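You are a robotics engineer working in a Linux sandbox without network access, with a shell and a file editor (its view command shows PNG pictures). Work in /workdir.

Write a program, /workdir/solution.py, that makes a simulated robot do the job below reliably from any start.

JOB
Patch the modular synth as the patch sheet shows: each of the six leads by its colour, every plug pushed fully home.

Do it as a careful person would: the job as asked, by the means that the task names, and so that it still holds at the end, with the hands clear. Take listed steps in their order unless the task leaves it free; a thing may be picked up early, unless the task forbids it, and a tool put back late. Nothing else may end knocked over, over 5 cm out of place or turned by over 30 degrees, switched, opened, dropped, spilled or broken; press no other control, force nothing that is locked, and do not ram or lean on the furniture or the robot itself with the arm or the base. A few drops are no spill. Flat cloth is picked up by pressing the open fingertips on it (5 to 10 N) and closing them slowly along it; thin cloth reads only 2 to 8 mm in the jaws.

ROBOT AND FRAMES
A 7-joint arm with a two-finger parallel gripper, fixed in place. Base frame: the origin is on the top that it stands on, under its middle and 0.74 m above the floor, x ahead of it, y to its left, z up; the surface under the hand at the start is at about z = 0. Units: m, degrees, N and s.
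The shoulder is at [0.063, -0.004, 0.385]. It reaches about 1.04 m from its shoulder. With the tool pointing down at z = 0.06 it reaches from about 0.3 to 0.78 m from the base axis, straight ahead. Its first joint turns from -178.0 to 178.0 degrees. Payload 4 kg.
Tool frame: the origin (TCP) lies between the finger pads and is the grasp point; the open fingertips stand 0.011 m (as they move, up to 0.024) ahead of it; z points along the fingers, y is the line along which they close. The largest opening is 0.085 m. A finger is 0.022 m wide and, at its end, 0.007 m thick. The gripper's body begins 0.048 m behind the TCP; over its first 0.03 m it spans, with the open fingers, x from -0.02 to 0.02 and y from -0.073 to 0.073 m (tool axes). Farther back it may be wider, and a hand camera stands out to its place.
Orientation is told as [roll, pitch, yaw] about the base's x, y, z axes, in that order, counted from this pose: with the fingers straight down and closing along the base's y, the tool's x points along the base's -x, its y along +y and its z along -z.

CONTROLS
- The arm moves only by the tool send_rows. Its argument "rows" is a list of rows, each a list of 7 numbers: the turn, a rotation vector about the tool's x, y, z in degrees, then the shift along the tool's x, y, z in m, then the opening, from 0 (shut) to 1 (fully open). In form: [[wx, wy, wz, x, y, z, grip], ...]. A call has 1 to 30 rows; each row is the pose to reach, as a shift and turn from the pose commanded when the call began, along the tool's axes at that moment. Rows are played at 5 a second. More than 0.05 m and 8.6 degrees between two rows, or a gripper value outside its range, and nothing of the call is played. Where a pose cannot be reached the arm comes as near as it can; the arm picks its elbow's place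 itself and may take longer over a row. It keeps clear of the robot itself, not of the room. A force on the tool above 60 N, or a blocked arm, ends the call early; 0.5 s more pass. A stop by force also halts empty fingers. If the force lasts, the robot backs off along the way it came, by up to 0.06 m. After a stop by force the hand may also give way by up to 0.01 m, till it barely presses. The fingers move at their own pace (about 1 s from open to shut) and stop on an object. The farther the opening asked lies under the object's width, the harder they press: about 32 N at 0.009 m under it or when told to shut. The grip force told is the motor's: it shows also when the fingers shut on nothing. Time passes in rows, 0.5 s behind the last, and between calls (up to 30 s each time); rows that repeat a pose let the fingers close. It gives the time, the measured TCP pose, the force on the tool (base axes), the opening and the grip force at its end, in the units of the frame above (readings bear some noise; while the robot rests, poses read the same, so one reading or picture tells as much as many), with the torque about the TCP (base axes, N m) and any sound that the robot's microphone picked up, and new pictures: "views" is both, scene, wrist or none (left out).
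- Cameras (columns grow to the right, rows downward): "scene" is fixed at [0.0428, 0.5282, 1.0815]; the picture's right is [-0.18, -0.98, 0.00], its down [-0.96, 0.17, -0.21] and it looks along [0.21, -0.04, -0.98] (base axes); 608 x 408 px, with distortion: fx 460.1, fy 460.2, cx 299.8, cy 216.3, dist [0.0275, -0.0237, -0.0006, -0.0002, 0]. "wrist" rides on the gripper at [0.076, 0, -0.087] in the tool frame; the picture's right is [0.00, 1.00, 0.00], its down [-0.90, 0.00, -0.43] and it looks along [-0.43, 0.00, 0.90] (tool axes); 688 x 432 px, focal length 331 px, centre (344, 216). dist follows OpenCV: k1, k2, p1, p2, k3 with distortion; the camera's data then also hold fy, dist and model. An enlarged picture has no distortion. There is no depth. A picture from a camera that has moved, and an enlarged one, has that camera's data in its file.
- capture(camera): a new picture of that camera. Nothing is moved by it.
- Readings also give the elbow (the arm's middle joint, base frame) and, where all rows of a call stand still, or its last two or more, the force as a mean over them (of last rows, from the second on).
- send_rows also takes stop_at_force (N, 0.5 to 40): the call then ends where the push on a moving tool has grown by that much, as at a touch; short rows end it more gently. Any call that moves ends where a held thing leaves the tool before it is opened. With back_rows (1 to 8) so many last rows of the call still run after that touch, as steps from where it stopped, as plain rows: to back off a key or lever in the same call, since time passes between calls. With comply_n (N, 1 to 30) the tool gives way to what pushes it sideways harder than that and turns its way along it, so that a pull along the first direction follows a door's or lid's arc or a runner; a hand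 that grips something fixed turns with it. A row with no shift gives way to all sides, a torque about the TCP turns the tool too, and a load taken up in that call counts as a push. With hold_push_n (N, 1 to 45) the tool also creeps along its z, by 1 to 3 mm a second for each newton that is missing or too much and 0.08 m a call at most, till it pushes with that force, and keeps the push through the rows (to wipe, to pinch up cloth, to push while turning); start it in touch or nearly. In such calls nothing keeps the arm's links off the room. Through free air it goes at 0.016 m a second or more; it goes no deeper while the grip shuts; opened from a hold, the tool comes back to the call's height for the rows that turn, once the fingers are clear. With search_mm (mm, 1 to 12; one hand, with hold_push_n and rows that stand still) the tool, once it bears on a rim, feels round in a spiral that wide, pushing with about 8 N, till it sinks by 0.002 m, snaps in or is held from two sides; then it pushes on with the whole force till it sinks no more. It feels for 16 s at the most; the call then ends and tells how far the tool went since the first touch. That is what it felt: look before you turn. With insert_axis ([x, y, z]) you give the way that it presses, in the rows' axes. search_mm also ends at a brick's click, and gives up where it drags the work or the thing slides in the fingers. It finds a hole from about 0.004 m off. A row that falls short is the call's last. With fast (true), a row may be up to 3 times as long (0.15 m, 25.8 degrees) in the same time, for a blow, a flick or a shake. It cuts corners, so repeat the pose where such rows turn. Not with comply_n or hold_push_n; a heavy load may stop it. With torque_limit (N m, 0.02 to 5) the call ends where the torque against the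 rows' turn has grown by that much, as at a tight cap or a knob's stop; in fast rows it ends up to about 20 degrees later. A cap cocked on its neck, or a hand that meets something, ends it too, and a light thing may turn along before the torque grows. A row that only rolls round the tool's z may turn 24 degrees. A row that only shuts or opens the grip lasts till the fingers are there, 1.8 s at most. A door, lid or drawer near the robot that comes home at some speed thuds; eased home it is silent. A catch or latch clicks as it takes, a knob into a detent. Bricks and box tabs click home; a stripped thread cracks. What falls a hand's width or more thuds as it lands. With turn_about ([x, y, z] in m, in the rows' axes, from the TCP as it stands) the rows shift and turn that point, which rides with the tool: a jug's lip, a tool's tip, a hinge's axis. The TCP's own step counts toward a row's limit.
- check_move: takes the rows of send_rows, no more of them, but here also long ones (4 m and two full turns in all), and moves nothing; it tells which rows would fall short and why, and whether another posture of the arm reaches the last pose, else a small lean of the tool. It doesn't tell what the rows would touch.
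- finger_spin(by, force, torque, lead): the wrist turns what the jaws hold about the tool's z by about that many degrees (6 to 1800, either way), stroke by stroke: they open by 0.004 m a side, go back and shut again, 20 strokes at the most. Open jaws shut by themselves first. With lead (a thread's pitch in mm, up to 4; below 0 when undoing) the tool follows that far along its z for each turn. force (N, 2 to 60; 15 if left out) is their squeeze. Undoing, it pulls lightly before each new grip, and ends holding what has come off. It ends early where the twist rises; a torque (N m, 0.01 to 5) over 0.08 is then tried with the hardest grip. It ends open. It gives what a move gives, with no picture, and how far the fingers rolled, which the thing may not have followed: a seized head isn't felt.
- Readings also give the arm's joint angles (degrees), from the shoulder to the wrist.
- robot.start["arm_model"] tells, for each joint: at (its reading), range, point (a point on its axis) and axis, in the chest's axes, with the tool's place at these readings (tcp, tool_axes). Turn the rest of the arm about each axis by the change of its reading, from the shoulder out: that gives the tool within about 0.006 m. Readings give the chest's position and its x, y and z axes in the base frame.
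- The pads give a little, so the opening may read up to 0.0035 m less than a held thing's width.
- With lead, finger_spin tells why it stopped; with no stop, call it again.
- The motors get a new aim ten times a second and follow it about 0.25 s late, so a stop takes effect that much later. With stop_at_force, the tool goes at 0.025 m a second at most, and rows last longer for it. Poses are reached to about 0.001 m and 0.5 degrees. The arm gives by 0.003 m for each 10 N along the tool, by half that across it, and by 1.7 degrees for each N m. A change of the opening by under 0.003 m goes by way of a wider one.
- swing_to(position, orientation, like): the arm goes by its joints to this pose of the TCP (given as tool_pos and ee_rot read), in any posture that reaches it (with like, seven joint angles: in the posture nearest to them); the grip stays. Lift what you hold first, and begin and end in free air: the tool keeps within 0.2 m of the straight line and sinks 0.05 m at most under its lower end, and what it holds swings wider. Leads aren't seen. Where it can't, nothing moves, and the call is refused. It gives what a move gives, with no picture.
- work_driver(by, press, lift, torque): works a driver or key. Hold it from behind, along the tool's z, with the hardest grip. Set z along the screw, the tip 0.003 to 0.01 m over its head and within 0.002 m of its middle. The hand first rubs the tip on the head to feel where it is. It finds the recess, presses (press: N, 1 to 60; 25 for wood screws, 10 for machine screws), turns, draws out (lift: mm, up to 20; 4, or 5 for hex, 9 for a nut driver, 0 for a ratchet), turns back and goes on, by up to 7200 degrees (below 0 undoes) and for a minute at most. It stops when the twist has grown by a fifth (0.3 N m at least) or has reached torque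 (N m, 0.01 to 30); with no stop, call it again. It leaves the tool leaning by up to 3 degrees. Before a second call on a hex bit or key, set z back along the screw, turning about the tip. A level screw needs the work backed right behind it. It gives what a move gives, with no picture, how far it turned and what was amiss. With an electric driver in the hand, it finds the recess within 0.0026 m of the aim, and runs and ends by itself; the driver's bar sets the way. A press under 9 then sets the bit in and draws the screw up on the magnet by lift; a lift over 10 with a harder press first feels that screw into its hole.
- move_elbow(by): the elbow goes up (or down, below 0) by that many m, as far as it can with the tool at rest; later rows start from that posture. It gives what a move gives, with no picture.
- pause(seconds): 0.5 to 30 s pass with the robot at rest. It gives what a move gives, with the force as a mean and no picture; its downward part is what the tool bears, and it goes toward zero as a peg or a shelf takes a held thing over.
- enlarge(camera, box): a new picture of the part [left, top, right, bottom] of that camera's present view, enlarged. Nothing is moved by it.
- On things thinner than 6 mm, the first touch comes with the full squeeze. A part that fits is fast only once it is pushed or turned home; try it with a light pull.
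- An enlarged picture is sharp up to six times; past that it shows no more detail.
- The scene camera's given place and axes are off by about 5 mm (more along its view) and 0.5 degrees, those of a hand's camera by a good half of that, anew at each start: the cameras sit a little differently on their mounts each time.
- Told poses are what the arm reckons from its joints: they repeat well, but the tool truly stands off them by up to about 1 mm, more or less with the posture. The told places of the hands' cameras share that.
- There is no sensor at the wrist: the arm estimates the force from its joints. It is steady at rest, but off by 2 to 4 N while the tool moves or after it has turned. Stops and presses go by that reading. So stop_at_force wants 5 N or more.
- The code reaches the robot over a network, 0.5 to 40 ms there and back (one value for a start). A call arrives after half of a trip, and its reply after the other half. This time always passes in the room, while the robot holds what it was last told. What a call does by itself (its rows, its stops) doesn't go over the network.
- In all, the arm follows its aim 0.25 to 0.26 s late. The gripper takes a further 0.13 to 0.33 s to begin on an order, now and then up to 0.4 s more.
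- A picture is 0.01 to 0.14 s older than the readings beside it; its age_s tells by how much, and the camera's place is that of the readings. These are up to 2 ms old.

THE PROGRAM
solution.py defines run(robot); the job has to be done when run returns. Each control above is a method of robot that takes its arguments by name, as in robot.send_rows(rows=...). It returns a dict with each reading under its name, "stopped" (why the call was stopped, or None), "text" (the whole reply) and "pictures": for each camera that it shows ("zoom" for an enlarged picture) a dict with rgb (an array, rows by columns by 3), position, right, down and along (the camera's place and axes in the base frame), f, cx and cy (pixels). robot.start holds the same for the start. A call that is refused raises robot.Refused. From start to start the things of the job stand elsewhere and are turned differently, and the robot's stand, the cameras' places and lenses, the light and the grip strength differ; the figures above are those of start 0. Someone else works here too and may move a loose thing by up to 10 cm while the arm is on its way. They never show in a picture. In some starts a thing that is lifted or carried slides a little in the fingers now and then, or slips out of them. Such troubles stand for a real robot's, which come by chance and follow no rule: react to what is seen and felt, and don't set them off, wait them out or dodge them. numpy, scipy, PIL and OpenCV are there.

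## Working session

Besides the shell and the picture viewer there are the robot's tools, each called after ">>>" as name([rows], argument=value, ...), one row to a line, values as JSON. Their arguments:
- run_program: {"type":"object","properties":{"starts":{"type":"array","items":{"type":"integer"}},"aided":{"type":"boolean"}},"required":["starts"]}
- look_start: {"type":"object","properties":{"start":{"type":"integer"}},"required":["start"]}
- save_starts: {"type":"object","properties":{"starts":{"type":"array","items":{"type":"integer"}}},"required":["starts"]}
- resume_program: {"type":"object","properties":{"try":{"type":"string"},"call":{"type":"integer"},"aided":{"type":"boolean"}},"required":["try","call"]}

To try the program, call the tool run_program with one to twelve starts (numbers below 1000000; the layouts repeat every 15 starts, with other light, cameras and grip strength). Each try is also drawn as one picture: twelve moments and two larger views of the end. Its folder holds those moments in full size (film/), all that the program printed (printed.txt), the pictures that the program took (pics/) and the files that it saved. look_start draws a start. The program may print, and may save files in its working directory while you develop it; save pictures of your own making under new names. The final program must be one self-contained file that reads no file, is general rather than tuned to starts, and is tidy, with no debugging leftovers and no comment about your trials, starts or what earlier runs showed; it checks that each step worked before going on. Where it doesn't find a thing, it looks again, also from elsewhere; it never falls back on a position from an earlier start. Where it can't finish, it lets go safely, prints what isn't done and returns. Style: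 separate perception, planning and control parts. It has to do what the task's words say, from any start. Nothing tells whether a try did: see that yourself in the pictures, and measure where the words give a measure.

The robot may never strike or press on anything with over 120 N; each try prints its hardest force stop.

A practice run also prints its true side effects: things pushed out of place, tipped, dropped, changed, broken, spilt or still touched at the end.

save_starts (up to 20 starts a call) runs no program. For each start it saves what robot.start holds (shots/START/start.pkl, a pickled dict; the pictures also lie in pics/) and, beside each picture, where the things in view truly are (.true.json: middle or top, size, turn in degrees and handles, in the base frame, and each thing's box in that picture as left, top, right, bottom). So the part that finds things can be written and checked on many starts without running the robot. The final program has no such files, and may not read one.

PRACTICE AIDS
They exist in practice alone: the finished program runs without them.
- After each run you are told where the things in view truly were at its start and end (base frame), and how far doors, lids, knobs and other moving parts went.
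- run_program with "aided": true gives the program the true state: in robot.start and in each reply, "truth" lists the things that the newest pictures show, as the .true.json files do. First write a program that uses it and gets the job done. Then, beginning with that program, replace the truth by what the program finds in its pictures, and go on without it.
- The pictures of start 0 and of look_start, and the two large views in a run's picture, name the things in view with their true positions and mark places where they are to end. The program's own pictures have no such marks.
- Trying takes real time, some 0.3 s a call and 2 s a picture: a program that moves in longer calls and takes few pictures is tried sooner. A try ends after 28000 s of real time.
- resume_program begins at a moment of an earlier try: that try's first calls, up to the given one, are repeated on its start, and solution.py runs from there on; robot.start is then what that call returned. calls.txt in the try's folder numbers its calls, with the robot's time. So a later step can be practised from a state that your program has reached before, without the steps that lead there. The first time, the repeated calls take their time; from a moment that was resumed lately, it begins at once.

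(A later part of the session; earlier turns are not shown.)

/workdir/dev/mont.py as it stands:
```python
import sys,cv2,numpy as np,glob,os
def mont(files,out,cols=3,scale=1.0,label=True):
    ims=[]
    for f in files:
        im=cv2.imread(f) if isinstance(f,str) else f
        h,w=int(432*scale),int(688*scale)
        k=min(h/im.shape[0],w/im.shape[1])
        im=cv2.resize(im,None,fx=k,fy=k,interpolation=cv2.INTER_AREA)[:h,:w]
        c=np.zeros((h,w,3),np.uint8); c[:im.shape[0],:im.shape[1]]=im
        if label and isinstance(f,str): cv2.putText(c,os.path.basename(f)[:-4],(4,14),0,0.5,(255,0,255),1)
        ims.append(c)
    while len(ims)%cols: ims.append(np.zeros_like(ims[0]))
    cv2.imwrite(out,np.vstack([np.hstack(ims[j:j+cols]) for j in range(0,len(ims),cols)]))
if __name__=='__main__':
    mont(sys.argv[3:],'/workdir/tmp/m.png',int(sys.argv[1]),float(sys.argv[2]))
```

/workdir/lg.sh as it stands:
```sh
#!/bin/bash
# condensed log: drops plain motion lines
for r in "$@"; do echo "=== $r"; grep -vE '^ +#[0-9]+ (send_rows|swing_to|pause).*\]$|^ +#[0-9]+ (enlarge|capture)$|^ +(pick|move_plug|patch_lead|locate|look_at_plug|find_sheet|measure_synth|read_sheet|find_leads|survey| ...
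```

```bash
cd /workdir; sed -i 's/(pick|move_plug|patch_lead|locate)/(pick|move_plug|patch_lead|locate|look_at_plug|find_sheet|measure_synth|read_sheet|find_leads|survey|enter)/' lg.sh; W=150 ./lg.sh 015_start0 015_start1
```

```text
=== 015_start0
 find_synth -> Pose[[0.2804 0.3028 0.056 ] -92.0]
 fit_synth -> [Pose[[0.2726 0.3017 0.0568] -90.4], [-0.0016  0.0008  0.0002 -0.0008  0.0014  0.0006]]
 plugs_in yellow -> [Plug[c(-81.6 152.3 -41.4) az83 dip-1 s0.51]]
 plugs_in green -> [Plug[c(-121.3 156.7 -40.5) az83 dip1 s0.41]]
 plugs_in red -> [Plug[c(-161.0 161.3 -41.5) az83 dip0 s0.43]]
 plugs_in blue -> [Plug[c(-200.8 166.3 -41.5) az83 dip-0 s0.48]]
 plugs_in orange -> [Plug[c(-240.5 170.7 -41.9) az83 dip-1 s0.50]]
 plugs_in purple -> [Plug[c(-280.5 175.3 -42.2) az83 dip-1 s0.45]]
SAVED orange call 24
 plan_transfer -> Transfer[c1.1 slant30 skew0 lean60 [ 77  67 -22  65 -98 -86  49]]
 true orange c(-273.7 -93.3 -42.8) az83|263 dip0 
 true orange c(-242.4 170.9 -42.8) az83|263 dip0 
 true orange c(-273.7 -93.3 -42.8) az83|263 dip0 
 true orange c(-242.4 170.9 -42.8) az83|263 dip0 
 plugs_in orange -> [Plug[c(-243.0 171.0 -41.7) az83 dip0 s0.46]]
 plan_transfer -> Transfer[c0.5 slant30 skew0 lean60 [ 76  75 -19  79 -94 -79  28]]
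 true orange c(-273.8 -92.3 -42.8) az84|264 dip0 
 true orange c(-243.4 170.9 -21.8) az83|263 dip0 tool c(-3.0 -0.3 27.1) pitch30.1 yaw-0.0
 look_at_grip orange -> [Held[c(-2.0 -1.1 26.8) pitch29.6 yaw-0.0 s0.35], View]
 plan_lean -> 60.0000
 true orange c(49.3 56.7 6.2) az142|322 dip17 
 true orange c(224.4 39.8 29.2) az72|252 dip89 tool c(-2.2 -0.1 26.5) pitch30.4 yaw-0.2 | pitch28.4 yaw0.2
 look_at_grip orange -> [Held[c(-2.4 -1.2 25.8) pitch30.8 yaw0.7 s0.34], View]
 #45 send_rows10 t=79.8 p=(231.5 54.5 28.9) w=0.0106 : [0.0012, 0.0006, -0.0062] heard: snap stopped in row 10: it sank and bears again, or is held fr
 insert orange -> -0.0006
 true orange c(48.4 54.7 4.2) az128|308 dip0 
 true orange c(223.4 39.8 7.2) az73|253 dip89 
 true orange c(48.4 54.7 4.2) az128|308 dip0 
 true orange c(223.4 39.8 7.2) az73|253 dip89 
 plugs_in orange -> [Plug[c(48.4 54.3 4.0) az129 dip-1 s0.36]]
 plan_transfer -> Transfer[c4.3 slant30 skew40 lean135 [-61  72 -51 135 -20  27 130]]
 true orange c(48.4 54.7 4.2) az128|308 dip0 
 plugs_in orange -> [Plug[c(48.7 53.6 4.1) az129 dip-0 s0.51]]
 plan_transfer -> Transfer[c3.8 slant30 skew40 lean135 [-60  85 -48 130 -17  12 134]]
 true orange c(43.4 52.7 24.2) az158|338 dip0 tool c(-0.9 2.5 30.1) pitch29.9 yaw10.5
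 look_at_grip orange -> [Held[c(-0.6 0.5 29.4) pitch30.3 yaw10.8 s0.39], View]
 plan_lean -> None
 pick SETBACK the orange plug sits badly in the jaws
 move_plug SETBACK the orange plug sits badly in the jaws
 true orange c(45.4 50.7 3.2) az134|314 dip0 
 true orange c(223.4 39.8 7.2) az73|253 dip89 
 true orange c(45.4 50.7 3.2) az134|314 dip0 
 true orange c(223.4 39.8 7.2) az73|253 dip89 
 plugs_in orange -> [Plug[c(45.3 49.4 3.4) az135 dip-1 s0.40]]
 plan_transfer -> Transfer[c4.1 slant30 skew40 lean135 [-59  70 -53 135 -18  27 128]]
 true orange c(45.4 50.7 3.2) az134|314 dip0 
 plugs_in orange -> [Plug[c(45.6 49.4 3.9) az135 dip-0 s0.52]]
 plan_transfer -> Transfer[c3.1 slant30 skew40 lean135 [-58  83 -49 130 -14  12 132]]
 true orange c(39.4 48.6 24.2) az160|340 dip-1 tool c(-0.1 3.2 31.6) pitch30.4 yaw14.9
 look_at_grip orange -> [Held[c(0.2 1.7 30.7) pitch31.1 yaw14.3 s0.41], View]
 plan_lean -> 135.0000
 true orange c(197.7 -0.4 29.2) az170|350 dip89 tool c(-1.5 2.2 31.1) pitch30.3 yaw14.7 | pitch32.0 yaw13.6
 look_at_grip orange -> [Held[c(-0.6 3.0 30.9) pitch27.4 yaw8.7 s0.30], View]
 #102 send_rows10 t=176.7 p=(185.1 12.0 34.5) w=0.011 : [0.0015, 0.0008, -0.0072] heard: snap stopped in row 10: it sank and bears again, or is held f
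 insert orange -> -0.0013
SAVED purple call 107
 plan_transfer -> Transfer[c1.0 slant30 skew0 lean60 [  82   71  -11   52   72   82 -122]]
 plugs_in purple -> [Plug[c(-283.0 175.2 -41.9) az83 dip0 s0.38]]
 plan_transfer -> Transfer[c0.5 slant30 skew0 lean60 [  84   76   -6   68   74   72 -143]]
 look_at_grip purple -> [Held[c(-1.9 -1.1 26.5) pitch31.4 yaw0.4 s0.34], View]
 plan_lean -> 60.0000
 look_at_grip purple -> [Held[c(-2.4 -1.3 25.8) pitch31.2 yaw0.7 s0.36], View]
 #126 send_rows8 t=220.9 p=(260.6 53.4 41.9) w=0.0106 stopped in row 8: the force on the tool changed by as much as was asked; the commanded pose now 
 look_at_grip purple -> [Held[c(-2.7 -0.7 26.0) pitch28.6 yaw-2.5 s0.34], View]
 miss (1.3 0.2 0.0) ball (-1.4 -0.2 0.1) mouth (-1.3 1.8 0.0)
 #132 send_rows10 t=230.9 p=(257.9 54.3 29.0) w=0.0106 : [0.0011, -0.0013, -0.0073] heard: snap stopped in row 10: it sank and bears again, or is held
 insert purple -> -0.0009
 plugs_in purple -> [Plug[c(42.4 12.7 5.5) az173 dip13 s0.34]]
 plan_transfer -> Transfer[c2.0 slant30 skew30 lean135 [-46  56 -66 133  13  29  90]]
 plugs_in purple -> [Plug[c(44.4 12.1 6.6) az171 dip11 s0.45]]
 plan_transfer -> Transfer[c1.2 slant30 skew20 lean135 [-35  65 -57 121  17  28  91]]
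 look_at_grip purple -> [Held[c(-0.9 -0.1 28.0) pitch31.6 yaw8.0 s0.27], View]
 plan_lean -> 135.0000
 look_at_grip purple -> [Held[c(-1.2 0.4 28.3) pitch29.4 yaw5.8 s0.36], View]
 #162 send_rows10 t=280.8 p=(128.0 13.3 31.4) w=0.011 : [0.0011, 0.0028, -0.0076] heard: snap stopped in row 10: it sank and bears again, or is held f
 insert purple -> -0.0007
SAVED blue call 167
 plan_transfer -> Transfer[c1.7 slant30 skew0 lean105 [  80   61  -11   76   74   77 -136]]
 true blue c(-233.7 -98.1 -42.8) az83|263 dip0 
 true blue c(-202.3 166.1 -42.8) az83|263 dip0 
 true blue c(-233.7 -98.1 -42.8) az83|263 dip0 
 true blue c(-202.3 166.1 -42.8) az83|263 dip0 
 plugs_in blue -> [Plug[c(-203.4 165.8 -41.4) az84 dip1 s0.44]]
 plan_transfer -> Transfer[c1.2 slant30 skew0 lean105 [  83   70   -6   88   79   68 -157]]
 true blue c(-233.7 -98.1 -41.8) az83|263 dip0 
 true blue c(-203.3 166.1 -22.8) az83|263 dip0 tool c(-3.3 -0.4 28.2) pitch30.9 yaw0.8
 look_at_grip blue -> [Held[c(-2.3 -1.1 26.8) pitch31.3 yaw1.0 s0.38], View]
 plan_lean -> 105.0000
 true blue c(-0.5 22.4 4.2) az161|341 dip0 
 true blue c(197.5 38.6 29.2) az116|296 dip90 tool c(-3.8 0.1 27.4) pitch31.1 yaw1.1 | pitch31.1 yaw1.1
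 look_at_grip blue -> [Held[c(-3.2 -0.6 25.9) pitch29.2 yaw0.5 s0.39], View]
 #186 send_rows8 t=323.6 p=(192.1 55.6 42.4) w=0.0106 stopped in row 8: the force on the tool changed by as much as was asked; the commanded pose now 
 true blue c(-2.5 22.4 4.2) az160|340 dip0 
 true blue c(196.4 39.6 20.2) az116|296 dip88 tool c(-3.5 0.2 27.5) pitch31.3 yaw0.6 | pitch27.3 yaw1.4
 look_at_grip blue -> [Held[c(-3.3 -0.6 25.9) pitch28.4 yaw-0.4 s0.33], View]
 miss (0.9 1.3 0.0) ball (-1.0 -0.1 0.3) mouth (-2.4 0.7 0.0)
 #192 send_rows10 t=344.5 p=(190.1 54.5 30.9) w=0.0106 : [0.0006, -0.0002, -0.0057] heard: snap stopped in row 10: it sank and bears again, or is held
 insert blue -> 0.0008
 true blue c(-5.5 22.4 3.2) az156|336 dip0 
 true blue c(194.4 39.6 8.2) az115|295 dip89 
 true blue c(-5.5 22.4 3.2) az156|336 dip0 
 true blue c(194.4 39.6 8.2) az115|295 dip89 
 plugs_in blue -> [Plug[c(-5.6 23.0 6.1) az158 dip3 s0.37]]
 plan_transfer -> Transfer[c2.8 slant30 skew20 lean135 [-27  51 -26 136 121 -43 -17]]
 true blue c(-5.5 22.4 3.2) az156|336 dip0 
 plugs_in blue -> [Plug[c(-4.1 21.8 5.0) az157 dip-0 s0.44]]
 plan_transfer -> Transfer[c2.1 slant30 skew30 lean135 [-29  66 -28 130 106 -32   1]]
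 true blue c(-6.4 18.3 24.2) az3|183 dip0 tool c(-2.1 0.3 29.6) pitch29.7 yaw3.8
 look_at_grip blue -> [Held[c(-1.4 -0.6 28.9) pitch25.6 yaw3.1 s0.33], View]
 plan_lean -> 135.0000
 true blue c(113.7 0.1 29.2) az148|328 dip85 tool c(-2.5 0.9 29.6) pitch20.5 yaw4.1 | pitch30.2 yaw1.8
 look_at_grip blue -> [Held[c(-1.6 -0.1 27.6) pitch27.9 yaw1.9 s0.39], View]
 #221 send_rows8 t=391.4 p=(102.7 11.0 46.1) w=0.0106 stopped in row 7: the force on the tool changed by as much as was asked; the commanded pose now 
 true blue c(113.7 0.1 21.2) az148|328 dip87 tool c(-2.0 0.8 29.2) pitch25.1 yaw2.4 | pitch30.9 yaw1.0
 look_at_grip blue -> [Held[c(-1.5 -0.4 27.4) pitch29.0 yaw3.6 s0.40], View]
 miss (2.5 1.8 0.0) ball (0.2 1.0 1.4) mouth (-2.7 -0.4 0.0)
 #227 send_rows10 t=401.4 p=(100.1 12.5 31.7) w=0.0106 : [0.0014, 0.0004, -0.0065] heard: snap stopped in row 10: it sank and bears again, or is held 
 insert blue -> -0.0000
SAVED red call 232
 plan_transfer -> Transfer[c1.7 slant30 skew0 lean105 [  80   58  -12   85 -105  -76   38]]
 true red c(-194.7 -102.8 -42.8) az83|263 dip0 
 true red c(-163.3 161.4 -42.8) az83|263 dip0 
 true red c(-194.7 -102.8 -42.8) az83|263 dip0 
 true red c(-163.3 161.4 -42.8) az83|263 dip0 
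 plugs_in red -> [Plug[c(-163.5 161.4 -41.0) az83 dip1 s0.45]]
 plan_transfer -> Transfer[c1.2 slant30 skew0 lean105 [ 81  69  -9  96 -97 -70  15]]
 true red c(-193.7 -100.8 -42.8) az84|264 dip0 
 true red c(-164.3 162.4 -21.8) az83|263 dip0 tool c(-3.1 -1.0 28.2) pitch31.4 yaw-0.3
 look_at_grip red -> [Held[c(-1.8 -1.4 27.5) pitch30.9 yaw-0.2 s0.39], View]
 plan_lean -> 105.0000
 true red c(-47.3 -0.9 -14.8) az13|193 dip23 
 true red c(169.4 39.4 29.2) az116|296 dip89 tool c(-2.7 0.4 28.1) pitch32.0 yaw-0.3 | pitch30.0 yaw0.1
 look_at_grip red -> [Held[c(-2.4 -1.0 26.1) pitch32.1 yaw0.6 s0.39], View]
 #252 send_rows8 t=444.2 p=(165.0 55.7 43.1) w=0.0106 stopped in row 8: the force on the tool changed by as much as was asked; the commanded pose now 
 true red c(-46.3 -0.9 -15.8) az13|193 dip27 
 true red c(169.4 40.4 21.2) az116|296 dip90 tool c(-2.6 -0.2 27.4) pitch31.9 yaw0.3 | pitch31.9 yaw0.3
 look_at_grip red -> [Held[c(-2.6 -1.3 26.0) pitch31.2 yaw0.6 s0.40], View]
 miss (2.3 1.7 0.0) ball (0.4 0.6 1.1) mouth (-2.1 0.0 0.0)
 #258 send_rows10 t=454.5 p=(162.7 56.8 28.4) w=0.0106 : [0.0016, 0.0006, -0.007] heard: snap stopped in row 10: it sank and bears again, or is held f
 insert red -> -0.0005
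 true red c(-45.3 1.1 -21.8) az8|188 dip38 
 true red c(167.4 39.4 7.2) az115|295 dip89 
 true red c(-45.3 1.1 -21.8) az8|188 dip38 
 true red c(167.4 39.4 7.2) az115|295 dip89 
 plugs_in red -> [Plug[c(-44.7 0.3 -24.7) az184 dip40 s0.40]]
 plan_transfer -> Transfer[c0.9 slant30 skew10 lean135 [ 25  23 -25 131 -22  19  77]]
 true red c(-45.3 1.1 -21.8) az8|188 dip38 
 plugs_in red -> [Plug[c(-44.1 0.7 -21.4) az184 dip37 s0.52]]
 plan_transfer -> Transfer[c0.3 slant30 skew0 lean135 [ 22  39 -23 123 -17  13  81]]
 true red c(-57.3 0.0 -3.8) az179|359 dip28 tool c(-0.6 0.1 26.6) pitch38.5 yaw4.2
 look_at_grip red -> [Held[c(-1.3 -0.7 27.0) pitch41.3 yaw-0.2 s0.52], View]
 plan_lean -> 135.0000
 true red c(83.7 1.9 30.2) az125|305 dip88 tool c(-0.3 0.1 25.4) pitch39.3 yaw-0.5 | pitch43.3 yaw0.2
 look_at_grip red -> [Held[c(-1.4 -0.5 27.4) pitch39.2 yaw-0.3 s0.42], View]
 #286 send_rows10 t=502.7 p=(70.5 11.9 26.8) w=0.0106 : [-0.0001, 0.0001, -0.0059] heard: snap stopped in row 10: it sank and bears again, or is held 
 insert red -> -0.0024
SAVED green call 291
 plan_transfer -> Transfer[c1.0 slant30 skew0 lean75 [  79   54  -12   95 -104  -74   33]]
 true green c(-154.7 -107.6 -42.8) az83|263 dip0 
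 true green c(-123.3 156.6 -42.8) az83|263 dip0 
 true green c(-154.7 -107.6 -42.8) az83|263 dip0 
 true green c(-123.3 156.6 -42.8) az83|263 dip0 
 plugs_in green -> [Plug[c(-123.8 156.6 -41.4) az83 dip-2 s0.42]]
 plan_transfer -> Transfer[c0.5 slant30 skew0 lean75 [ 81  67  -9 105 -95 -67   9]]
 true green c(-154.7 -106.6 -41.8) az84|264 dip0 
 true green c(-124.3 156.6 -21.8) az83|263 dip0 tool c(-2.7 -0.3 28.1) pitch28.4 yaw0.0
 look_at_grip green -> [Held[c(-2.1 -1.1 28.1) pitch28.7 yaw0.8 s0.37], View]
 plan_lean -> 75.0000
 true green c(-83.5 22.9 -34.8) az0|180 dip32 
 true green c(112.4 39.1 29.2) az87|267 dip90 tool c(-2.9 0.0 28.0) pitch28.8 yaw0.7 | pitch28.8 yaw0.7
 look_at_grip green -> [Held[c(-2.7 -0.4 27.0) pitch29.0 yaw-2.0 s0.37], View]
 #311 send_rows8 t=545.0 p=(115.9 55.3 43.9) w=0.0106 stopped in row 7: the force on the tool changed by as much as was asked; the commanded pose now 
 true green c(-83.5 22.9 -34.8) az0|180 dip32 
 true green c(112.4 40.1 21.2) az87|267 dip88 tool c(-2.6 -0.2 27.4) pitch31.1 yaw-2.3 | pitch27.2 yaw-1.5
 look_at_grip green -> [Held[c(-2.7 -0.6 27.0) pitch28.7 yaw0.3 s0.34], View]
 miss (3.2 1.1 0.0) ball (0.8 -0.1 0.4) mouth (-1.9 0.7 0.0)
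 #316 send_rows8 t=550.9 p=(114.5 53.9 42.9) w=0.0106 stopped in row 8: the force on the tool changed by as much as was asked; the commanded pose now 
 true green c(-83.5 22.9 -34.8) az0|180 dip32 
 true green c(110.4 39.1 19.2) az87|267 dip89 tool c(-2.1 0.0 28.2) pitch29.5 yaw0.1 | pitch27.5 yaw0.5
 look_at_grip green -> [Held[c(-2.9 -1.2 27.0) pitch27.3 yaw1.3 s0.37], View]
 miss (0.2 1.4 0.0) ball (-2.5 -1.2 -0.6) mouth (-1.9 0.7 0.0)
 #321 send_rows7 t=556.7 p=(114.9 51.2 44.5) w=0.0106 stopped in row 7: the force on the tool changed by as much as was asked; the commanded pose now 
 true green c(-83.5 22.9 -34.8) az0|180 dip32 
 true green c(110.5 37.1 21.2) az87|267 dip88 tool c(-2.3 0.0 27.5) pitch29.6 yaw0.8 | pitch25.7 yaw1.7
 look_at_grip green -> [Held[c(-2.7 -1.1 26.8) pitch29.0 yaw1.3 s0.35], View]
 miss (-0.1 -1.6 0.0) ball (-2.4 -2.2 0.7) mouth (-1.9 0.7 0.0)
 #327 send_rows10 t=566.5 p=(115.9 55.4 29.8) w=0.0106 : [0.0013, -0.0006, -0.0068] heard: snap stopped in row 10: it sank and bears again, or is held
 insert green -> -0.0007
 true green c(-83.5 22.9 -34.8) az0|180 dip32 
 true green c(111.4 40.1 7.2) az87|267 dip89 
 true green c(-83.5 22.9 -34.8) az0|180 dip32 
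 true green c(111.4 40.1 7.2) az87|267 dip89 
 plugs_in green -> [Plug[c(-83.5 22.1 -35.8) az176 dip32 s0.40]]
 plan_transfer -> Transfer[c1.1 slant30 skew10 lean135 [ 11  30 -41 132 -16   6  66]]
 true green c(-83.5 22.9 -34.8) az0|180 dip32 
 plugs_in green -> [Plug[c(-82.3 21.7 -34.1) az176 dip32 s0.47]]
 plan_transfer -> Transfer[c0.3 slant30 skew0 lean135 [ 11  47 -34 124  -8   0  71]]
 true green c(-93.5 22.8 -16.8) az178|358 dip32 tool c(-1.9 0.3 27.2) pitch30.0 yaw-1.7
 look_at_grip green -> [Held[c(-2.2 -0.5 27.4) pitch29.2 yaw1.4 s0.40], View]
 plan_lean -> 135.0000
 true green c(28.7 0.6 28.2) az142|322 dip89 tool c(-1.9 0.2 28.1) pitch28.0 yaw1.4 | pitch30.0 yaw1.2
 look_at_grip green -> [Held[c(-2.2 -0.1 27.1) pitch30.0 yaw-0.2 s0.31], View]
 #356 send_rows8 t=611.9 p=(17.0 11.2 43.9) w=0.0106 stopped in row 8: the force on the tool changed by as much as was asked; the commanded pose now l
 true green c(28.7 0.6 21.2) az142|322 dip88 tool c(-2.2 0.7 27.6) pitch28.3 yaw0.1 | pitch32.3 yaw-0.4
 look_at_grip green -> [Held[c(-2.3 -0.3 27.1) pitch29.5 yaw1.3 s0.35], View]
 miss (1.6 1.3 0.0) ball (0.5 0.1 0.3) mouth (-2.6 0.3 0.0)
 #362 send_rows10 t=621.5 p=(16.1 11.4 29.8) w=0.0106 : [0.0008, 0.0002, -0.0065] heard: snap stopped in row 10: it sank and bears again, or is held f
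 insert green -> -0.0013
SAVED yellow call 367
 plan_transfer -> Transfer[c1.9 slant30 skew-10 lean105 [  79   57  -12   90 -111  -80   31]]
 true yellow c(-114.6 -112.3 -42.8) az83|263 dip0 
 true yellow c(-83.2 151.9 -42.8) az83|263 dip0 
 true yellow c(-114.6 -112.3 -42.8) az83|263 dip0 
 true yellow c(-83.2 151.9 -42.8) az83|263 dip0 
 plugs_in yellow -> [Plug[c(-84.1 152.1 -40.9) az84 dip1 s0.47]]
 plan_transfer -> Transfer[c1.5 slant30 skew-10 lean105 [  82   69   -9  100 -105  -72    9]]
 true yellow c(-114.6 -109.3 -41.8) az86|266 dip0 
 true yellow c(-83.2 151.9 -21.8) az75|255 dip0 tool c(-3.3 -0.1 27.5) pitch31.0 yaw-1.7
 look_at_grip yellow -> [Held[c(-1.6 -1.1 27.1) pitch31.1 yaw-2.5 s0.31], View]
 plan_lean -> 105.0000
 true yellow c(-180.1 -27.7 -39.8) az4|184 dip17 
 true yellow c(0.7 -0.6 29.2) az116|296 dip89 tool c(-2.6 -0.4 27.5) pitch32.2 yaw-2.6 | pitch30.2 yaw-2.2
 look_at_grip yellow -> [Held[c(-2.3 -1.0 26.0) pitch31.0 yaw-1.4 s0.36], View]
 #387 send_rows8 t=664.3 p=(-4.5 15.1 42.6) w=0.0106 stopped in row 8: the force on the tool changed by as much as was asked; the commanded pose now l
 true yellow c(-180.1 -28.7 -40.8) az178|358 dip11 
 true yellow c(0.7 -0.6 20.2) az116|296 dip89 tool c(-2.5 0.1 27.9) pitch31.7 yaw-1.4 | pitch29.7 yaw-1.0
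 look_at_grip yellow -> [Held[c(-2.3 -0.3 26.3) pitch30.2 yaw-3.0 s0.37], View]
 miss (0.9 1.7 0.0) ball (-0.6 -0.1 0.2) mouth (-2.1 0.5 0.0)
 #392 send_rows7 t=670.0 p=(-6.8 12.2 43.6) w=0.0106 stopped in row 7: the force on the tool changed by as much as was asked; the commanded pose now l
 true yellow c(-179.1 -28.7 -40.8) az177|357 dip9 
 true yellow c(-1.3 -3.6 21.2) az116|296 dip88 tool c(-3.1 0.0 27.8) pitch32.5 yaw-3.6 | pitch28.6 yaw-2.8
 look_at_grip yellow -> [Held[c(-2.3 -0.8 26.2) pitch30.6 yaw-1.4 s0.32], View]
 miss (-0.2 -1.4 0.0) ball (-1.9 -2.2 0.8) mouth (-2.1 0.5 0.0)
 #398 send_rows10 t=680.1 p=(-6.5 15.9 28.9) w=0.0106 : [0.0012, 0.0012, -0.0064] heard: snap stopped in row 10: it sank and bears again, or is held f
 insert yellow -> -0.0007
 true yellow c(-178.1 -29.7 -41.8) az167|347 dip0 
 true yellow c(-1.3 -0.6 7.2) az116|296 dip89 
 true yellow c(-178.1 -29.7 -41.8) az167|347 dip0 
 true yellow c(-1.3 -0.6 7.2) az116|296 dip89 
 plugs_in yellow -> [Plug[c(-178.7 -29.5 -41.4) az167 dip-3 s0.52]]
 plan_transfer -> Transfer[c2.8 slant38 skew-10 lean135 [ 72  39 -33 132 -70 -54  43]]
 true yellow c(-178.1 -29.7 -41.8) az167|347 dip0 
 plugs_in yellow -> [Plug[c(-178.6 -30.1 -41.4) az167 dip3 s0.51]]
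 plan_transfer -> Transfer[c1.5 slant30 skew-10 lean135 [ 67  56 -24 139 -43 -66  24]]
 true yellow c(-179.1 -29.7 -21.8) az161|341 dip1 tool c(-3.4 -0.9 27.4) pitch32.4 yaw-4.6
 look_at_grip yellow -> [Held[c(-2.0 -1.1 26.6) pitch33.0 yaw-3.7 s0.33], View]
 plan_lean -> 135.0000
 true yellow c(57.4 39.7 29.2) az1|181 dip89 tool c(-3.3 -0.3 27.5) pitch32.2 yaw-2.8 | pitch33.6 yaw-4.3
 look_at_grip yellow -> [Held[c(-2.6 -0.9 25.9) pitch32.9 yaw-2.7 s0.41], View]
 #425 send_rows8 t=724.2 p=(44.0 51.5 42.2) w=0.011 stopped in row 8: the force on the tool changed by as much as was asked; the commanded pose now li
 true yellow c(57.4 39.7 21.2) az1|181 dip89 tool c(-3.6 0.2 27.4) pitch32.2 yaw-2.1 | pitch33.5 yaw-3.6
 look_at_grip yellow -> [Held[c(-2.7 -0.9 25.9) pitch31.8 yaw-2.8 s0.39], View]
 miss (1.2 0.6 0.0) ball (-0.2 -0.2 0.6) mouth (-2.7 0.5 0.0)
 #431 send_rows10 t=734.2 p=(42.1 51.6 28.3) w=0.011 : [0.0008, 0.0004, -0.0063] heard: snap stopped in row 10: it sank and bears again, or is held fr
 insert yellow -> -0.0009
=== 015_start1
 find_synth -> Pose[[0.2804 0.2178 0.056 ] -92.0]
 fit_synth -> [Pose[[0.2863 0.2118 0.0559] -91.9], [ 0.0044  0.0001  0.0001 -0.0008 -0.0001 -0.0041]]
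 plugs_in yellow -> [Plug[c(-132.3 164.4 -40.8) az91 dip-3 s0.40]]
 plugs_in green -> [Plug[c(-171.9 162.9 -41.0) az92 dip-1 s0.39]]
 plugs_in red -> [Plug[c(-212.1 161.3 -39.6) az92 dip2 s0.41]]
 plugs_in blue -> [Plug[c(-252.0 159.7 -40.7) az91 dip-2 s0.47]]
 plugs_in orange -> [Plug[c(-291.8 157.8 -40.2) az93 dip3 s0.46]]
 plugs_in purple -> [Plug[c(-331.8 156.6 -40.1) az93 dip4 s0.40]]
SAVED orange call 23
 plan_transfer -> Transfer[c1.0 slant30 skew0 lean60 [ 70  58 -24  88 -93 -76  40]]
 true orange c(-282.7 -107.9 -41.9) az92|272 dip0 
 true orange c(-293.6 157.9 -41.9) az92|272 dip0 
 true orange c(-282.7 -107.9 -41.9) az92|272 dip0 
 true orange c(-293.6 157.9 -41.9) az92|272 dip0 
 plugs_in orange -> [Plug[c(-293.5 159.1 -41.0) az92 dip-0 s0.43]]
 plan_transfer -> Transfer[c0.5 slant30 skew0 lean60 [ 71  68 -18 100 -83 -71  18]]
 true orange c(-282.7 -107.9 -40.9) az93|273 dip0 
 true orange c(-293.6 156.9 -21.9) az92|272 dip0 tool c(-4.5 0.0 26.3) pitch29.4 yaw0.1
 look_at_grip orange -> [Held[c(-2.5 0.1 27.4) pitch29.5 yaw0.3 s0.40], View]
 plan_lean -> 60.0000
 true orange c(17.0 25.3 5.1) az169|349 dip0 
 true orange c(223.6 39.2 30.1) az71|251 dip90 tool c(-3.9 -0.1 27.1) pitch29.5 yaw0.1 | pitch29.5 yaw0.1
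 look_at_grip orange -> [Held[c(-3.4 0.1 25.6) pitch30.8 yaw0.0 s0.35], View]
 #44 send_rows10 t=83.1 p=(230.8 55.3 28.2) w=0.0108 : [0.001, 0.0009, -0.0069] heard: snap stopped in row 10: it sank and bears again, or is held fro
 insert orange -> -0.0003
 true orange c(17.0 24.3 5.1) az164|344 dip0 
 true orange c(222.6 40.2 8.1) az74|254 dip89 
 true orange c(17.0 24.3 5.1) az164|344 dip0 
 true orange c(222.6 40.2 8.1) az74|254 dip89 
 plugs_in orange -> [Plug[c(18.1 25.2 5.0) az166 dip2 s0.36]]
 plan_transfer -> Transfer[c1.8 slant30 skew20 lean135 [-71  65 -58 135  -1  32 115]]
 true orange c(17.0 24.3 5.1) az164|344 dip0 
 plugs_in orange -> [Plug[c(16.8 24.7 4.0) az164 dip-1 s0.44]]
 plan_transfer -> Transfer[c0.9 slant30 skew10 lean135 [-61  76 -51 124   5  27 114]]
 true orange c(17.1 23.3 24.1) az175|355 dip0 tool c(-2.8 -0.5 27.4) pitch29.3 yaw-0.6
 look_at_grip orange -> [Held[c(-2.8 -0.6 27.9) pitch30.0 yaw0.1 s0.43], View]
 plan_lean -> 135.0000
 true orange c(196.0 -0.7 30.1) az163|343 dip89 tool c(-3.5 -1.0 27.1) pitch29.1 yaw0.5 | pitch30.9 yaw-0.5
 look_at_grip orange -> [Held[c(-3.6 0.6 27.2) pitch27.5 yaw-1.4 s0.36], View]
 #73 send_rows10 t=132.5 p=(183.1 10.6 30.7) w=0.0108 : [0.0004, 0.0008, -0.0064] heard: snap stopped in row 10: it sank and bears again, or is held f
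 insert orange -> -0.0004
SAVED purple call 78
 plan_transfer -> Transfer[c1.0 slant30 skew0 lean60 [  78   58  -12   80   78   68 -132]]
 plugs_in purple -> [Plug[c(-333.8 156.6 -40.8) az92 dip-1 s0.37]]
 plan_transfer -> Transfer[c0.4 slant30 skew0 lean60 [  80   67   -5   93   87   60 -155]]
 look_at_grip purple -> [Held[c(-2.1 0.1 27.8) pitch29.2 yaw0.1 s0.39], View]
 plan_lean -> 60.0000
 look_at_grip purple -> [Held[c(-2.9 0.2 26.2) pitch30.3 yaw-0.8 s0.33], View]
 #98 send_rows10 t=180.9 p=(259.2 55.2 29.4) w=0.0108 : [0.0005, 0.0, -0.0068] heard: snap stopped in row 10: it sank and bears again, or is held from
 insert purple -> -0.0001
 plugs_in purple -> [Plug[c(70.2 41.5 4.9) az132 dip3 s0.35]]
 plan_transfer -> Transfer[c4.6 slant30 skew50 lean135 [-80  63 -59 134   3  35 113]]
 plugs_in purple -> [Plug[c(71.2 43.5 15.1) az129 dip21 s0.22]]
 plan_transfer -> Transfer[c4.6 slant30 skew50 lean135 [-69  75 -53 122   9  32 112]]
 look_at_grip SETBACK the jaws do not hold the purple plug well
 pick SETBACK the jaws do not hold the purple plug well
 move_plug SETBACK the jaws do not hold the purple plug well
 plugs_in purple -> [Plug[c(65.0 46.6 7.3) az135 dip18 s0.38]]
 plan_transfer -> Transfer[c4.0 slant30 skew40 lean135 [-60  43 -56 135  -5  31  99]]
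 plugs_in purple -> [Plug[c(65.4 46.1 7.9) az134 dip17 s0.38]]
 plan_transfer -> Transfer[c3.8 slant30 skew40 lean135 [-52  53 -48 129   0  21  98]]
 look_at_grip purple -> [Held[c(0.7 2.0 28.2) pitch40.9 yaw9.8 s0.35], View]
 plan_lean -> None
 pick SETBACK the purple plug sits badly in the jaws
 move_plug SETBACK the purple plug sits badly in the jaws
 plugs_in purple -> [Plug[c(60.9 35.6 5.7) az141 dip13 s0.34]]
 plan_transfer -> Transfer[c3.7 slant30 skew40 lean135 [-70  56 -66 135  13  34  90]]
 plugs_in purple -> [Plug[c(60.6 35.4 5.4) az141 dip12 s0.41]]
 plan_transfer -> Transfer[c2.9 slant30 skew40 lean135 [-60  63 -56 129  19  23  90]]
 look_at_grip purple -> [Held[c(1.1 0.3 28.0) pitch40.4 yaw5.1 s0.55], View]
 plan_lean -> 135.0000
 look_at_grip purple -> [Held[c(-0.6 1.0 28.7) pitch30.6 yaw4.4 s0.38], View]
 #172 send_rows8 t=304.1 p=(130.4 11.8 46.8) w=0.0113 stopped in row 8: the force on the tool changed by as much as was asked; the commanded pose now 
 look_at_grip purple -> [Held[c(-0.5 0.7 28.9) pitch30.9 yaw3.6 s0.38], View]
 miss (-0.3 1.3 0.0) ball (-0.0 0.2 0.9) mouth (-0.6 -0.2 0.0)
 #177 send_rows8 t=310.1 p=(130.2 10.5 46.6) w=0.0113 stopped in row 8: the force on the tool changed by as much as was asked; the commanded pose now 
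 look_at_grip purple -> [Held[c(-0.5 0.6 28.8) pitch31.3 yaw2.0 s0.42], View]
 miss (0.1 -0.6 0.0) ball (0.6 -1.9 0.8) mouth (-0.6 -0.2 0.0)
 #180 send_rows10 t=326.1 p=(137.2 3.3 31.6) w=0.0108 : [-0.007, -0.0062, -0.0143] stopped in row 10: it sank and bears again, or is held from two sid
 look_at_grip purple -> [Held[c(-1.9 0.4 24.6) pitch39.3 yaw-1.6 s0.36], View]
 look_at_grip purple -> [Held[c(-2.0 -0.2 25.0) pitch37.0 yaw0.4 s0.34], View]
 insert SETBACK the purple plug did not go in
 move_plug SETBACK the purple plug did not go in
```

View /workdir/runs/015_start0/film.png

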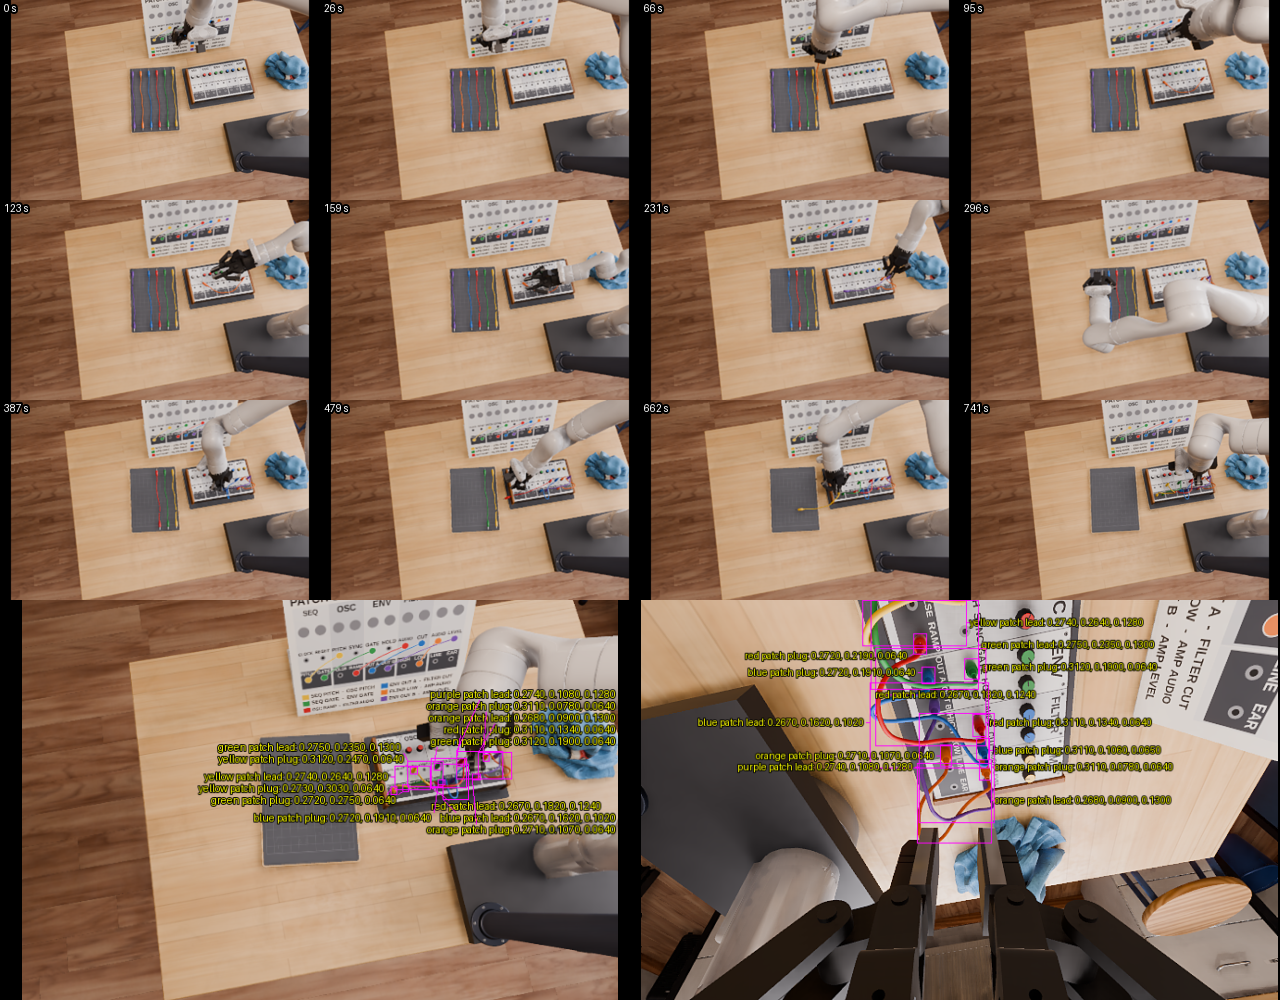

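```bash
cd /workdir; grep -A40 '#177 ' runs/015_start1/log.txt | grep -v 'enlarge\|pause' | sed -E 's/ q=\[[^]]*\]//; s/^ +//' | cut -c1-230; cd dev; python mont.py 3 0.9 $(ls ../runs/015_start1/v*.png | tail -9)
```

```text
#177 send_rows8 t=310.1 p=(130.2 10.5 46.6) F=[-0.1, 0.9, 0.4] w=0.0113 stopped in row 8: the force on the tool changed by as much as was asked; the commanded pose now lies on the row's line, as far along as the tool got
look_at_grip purple -> [Held[c(-0.5 0.6 28.8) pitch31.3 yaw2.0 s0.42], View] 0.5s
miss (0.1 -0.6 0.0) ball (0.6 -1.9 0.8) mouth (-0.6 -0.2 0.0)
enter purple -> Held[c(-0.5 0.6 28.8) pitch31.3 yaw2.0 s0.42] 1.5s
#180 send_rows10 t=326.1 p=(137.2 3.3 31.6) F=[1.7, 0.5, 1.4] w=0.0108 the tool went since the first touch: [-0.007, -0.0062, -0.0143] stopped in row 10: it sank and bears again, or is held from two sides; the commanded pose is no
#181 send_rows6 t=327.8 p=(137.2 3.1 55.6) F=[1.3, 0.9, -0.7] w=0.0108
look_at_grip purple -> [Held[c(-1.9 0.4 24.6) pitch39.3 yaw-1.6 s0.36], View] 0.6s
#184 send_rows4 t=330.8 p=(128.1 11.5 44.1) F=[0.9, 0.7, 0.8] w=0.0108
#185 send_rows8 t=332.9 p=(127.8 11.6 36.3) F=[0.3, 0.3, -0.2] w=0.0108
enter purple -> Held[c(-1.9 0.4 24.6) pitch39.3 yaw-1.6 s0.36] 0.6s
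#186 send_rows10 t=350.2 p=(127.6 10.6 31.6) F=[3.4, -1.0, 8.8] w=0.0108 the tool went since the first touch: [-0.0015, -0.0001, -0.0005]
#187 send_rows5 t=351.8 p=(127.3 8.9 47.4) F=[1.3, 0.5, -1.1] w=0.0108
look_at_grip purple -> [Held[c(-2.0 -0.2 25.0) pitch37.0 yaw0.4 s0.34], View] 0.5s
#190 send_rows3 t=354.5 p=(128.3 11.5 45.1) F=[0.9, 0.3, -1.2] w=0.0108
#191 send_rows8 t=356.6 p=(127.9 11.8 36.3) F=[-1.1, 0.4, 0.9] w=0.0108
enter purple -> Held[c(-2.0 -0.2 25.0) pitch37.0 yaw0.4 s0.34] 0.6s
#192 send_rows10 t=374.2 p=(127.0 11.4 30.8) F=[-3.8, -2.6, 9.2] w=0.0108 the tool went since the first touch: [-0.0006, 0.0009, -0.0004]
#193 send_rows5 t=375.7 p=(125.6 13.1 47.9) F=[-0.7, 0.2, -0.2] w=0.0108
insert SETBACK the purple plug did not go in
move_plug SETBACK the purple plug did not go in
#194 send_rows1 t=376.9 p=(125.5 13.1 47.8) F=[-0.6, 0.7, 0.4] w=0.0216
#195 send_rows7 t=378.8 p=(126.5 12.8 152.2) F=[-1.0, -0.4, -0.1] w=0.0216
patch_lead purple -> None 26.0s
#196 swing_to t=380.9 p=(111.0 11.8 233.4) F=[-1.1, 0.3, 0.1] w=0.0216
#198 capture
```

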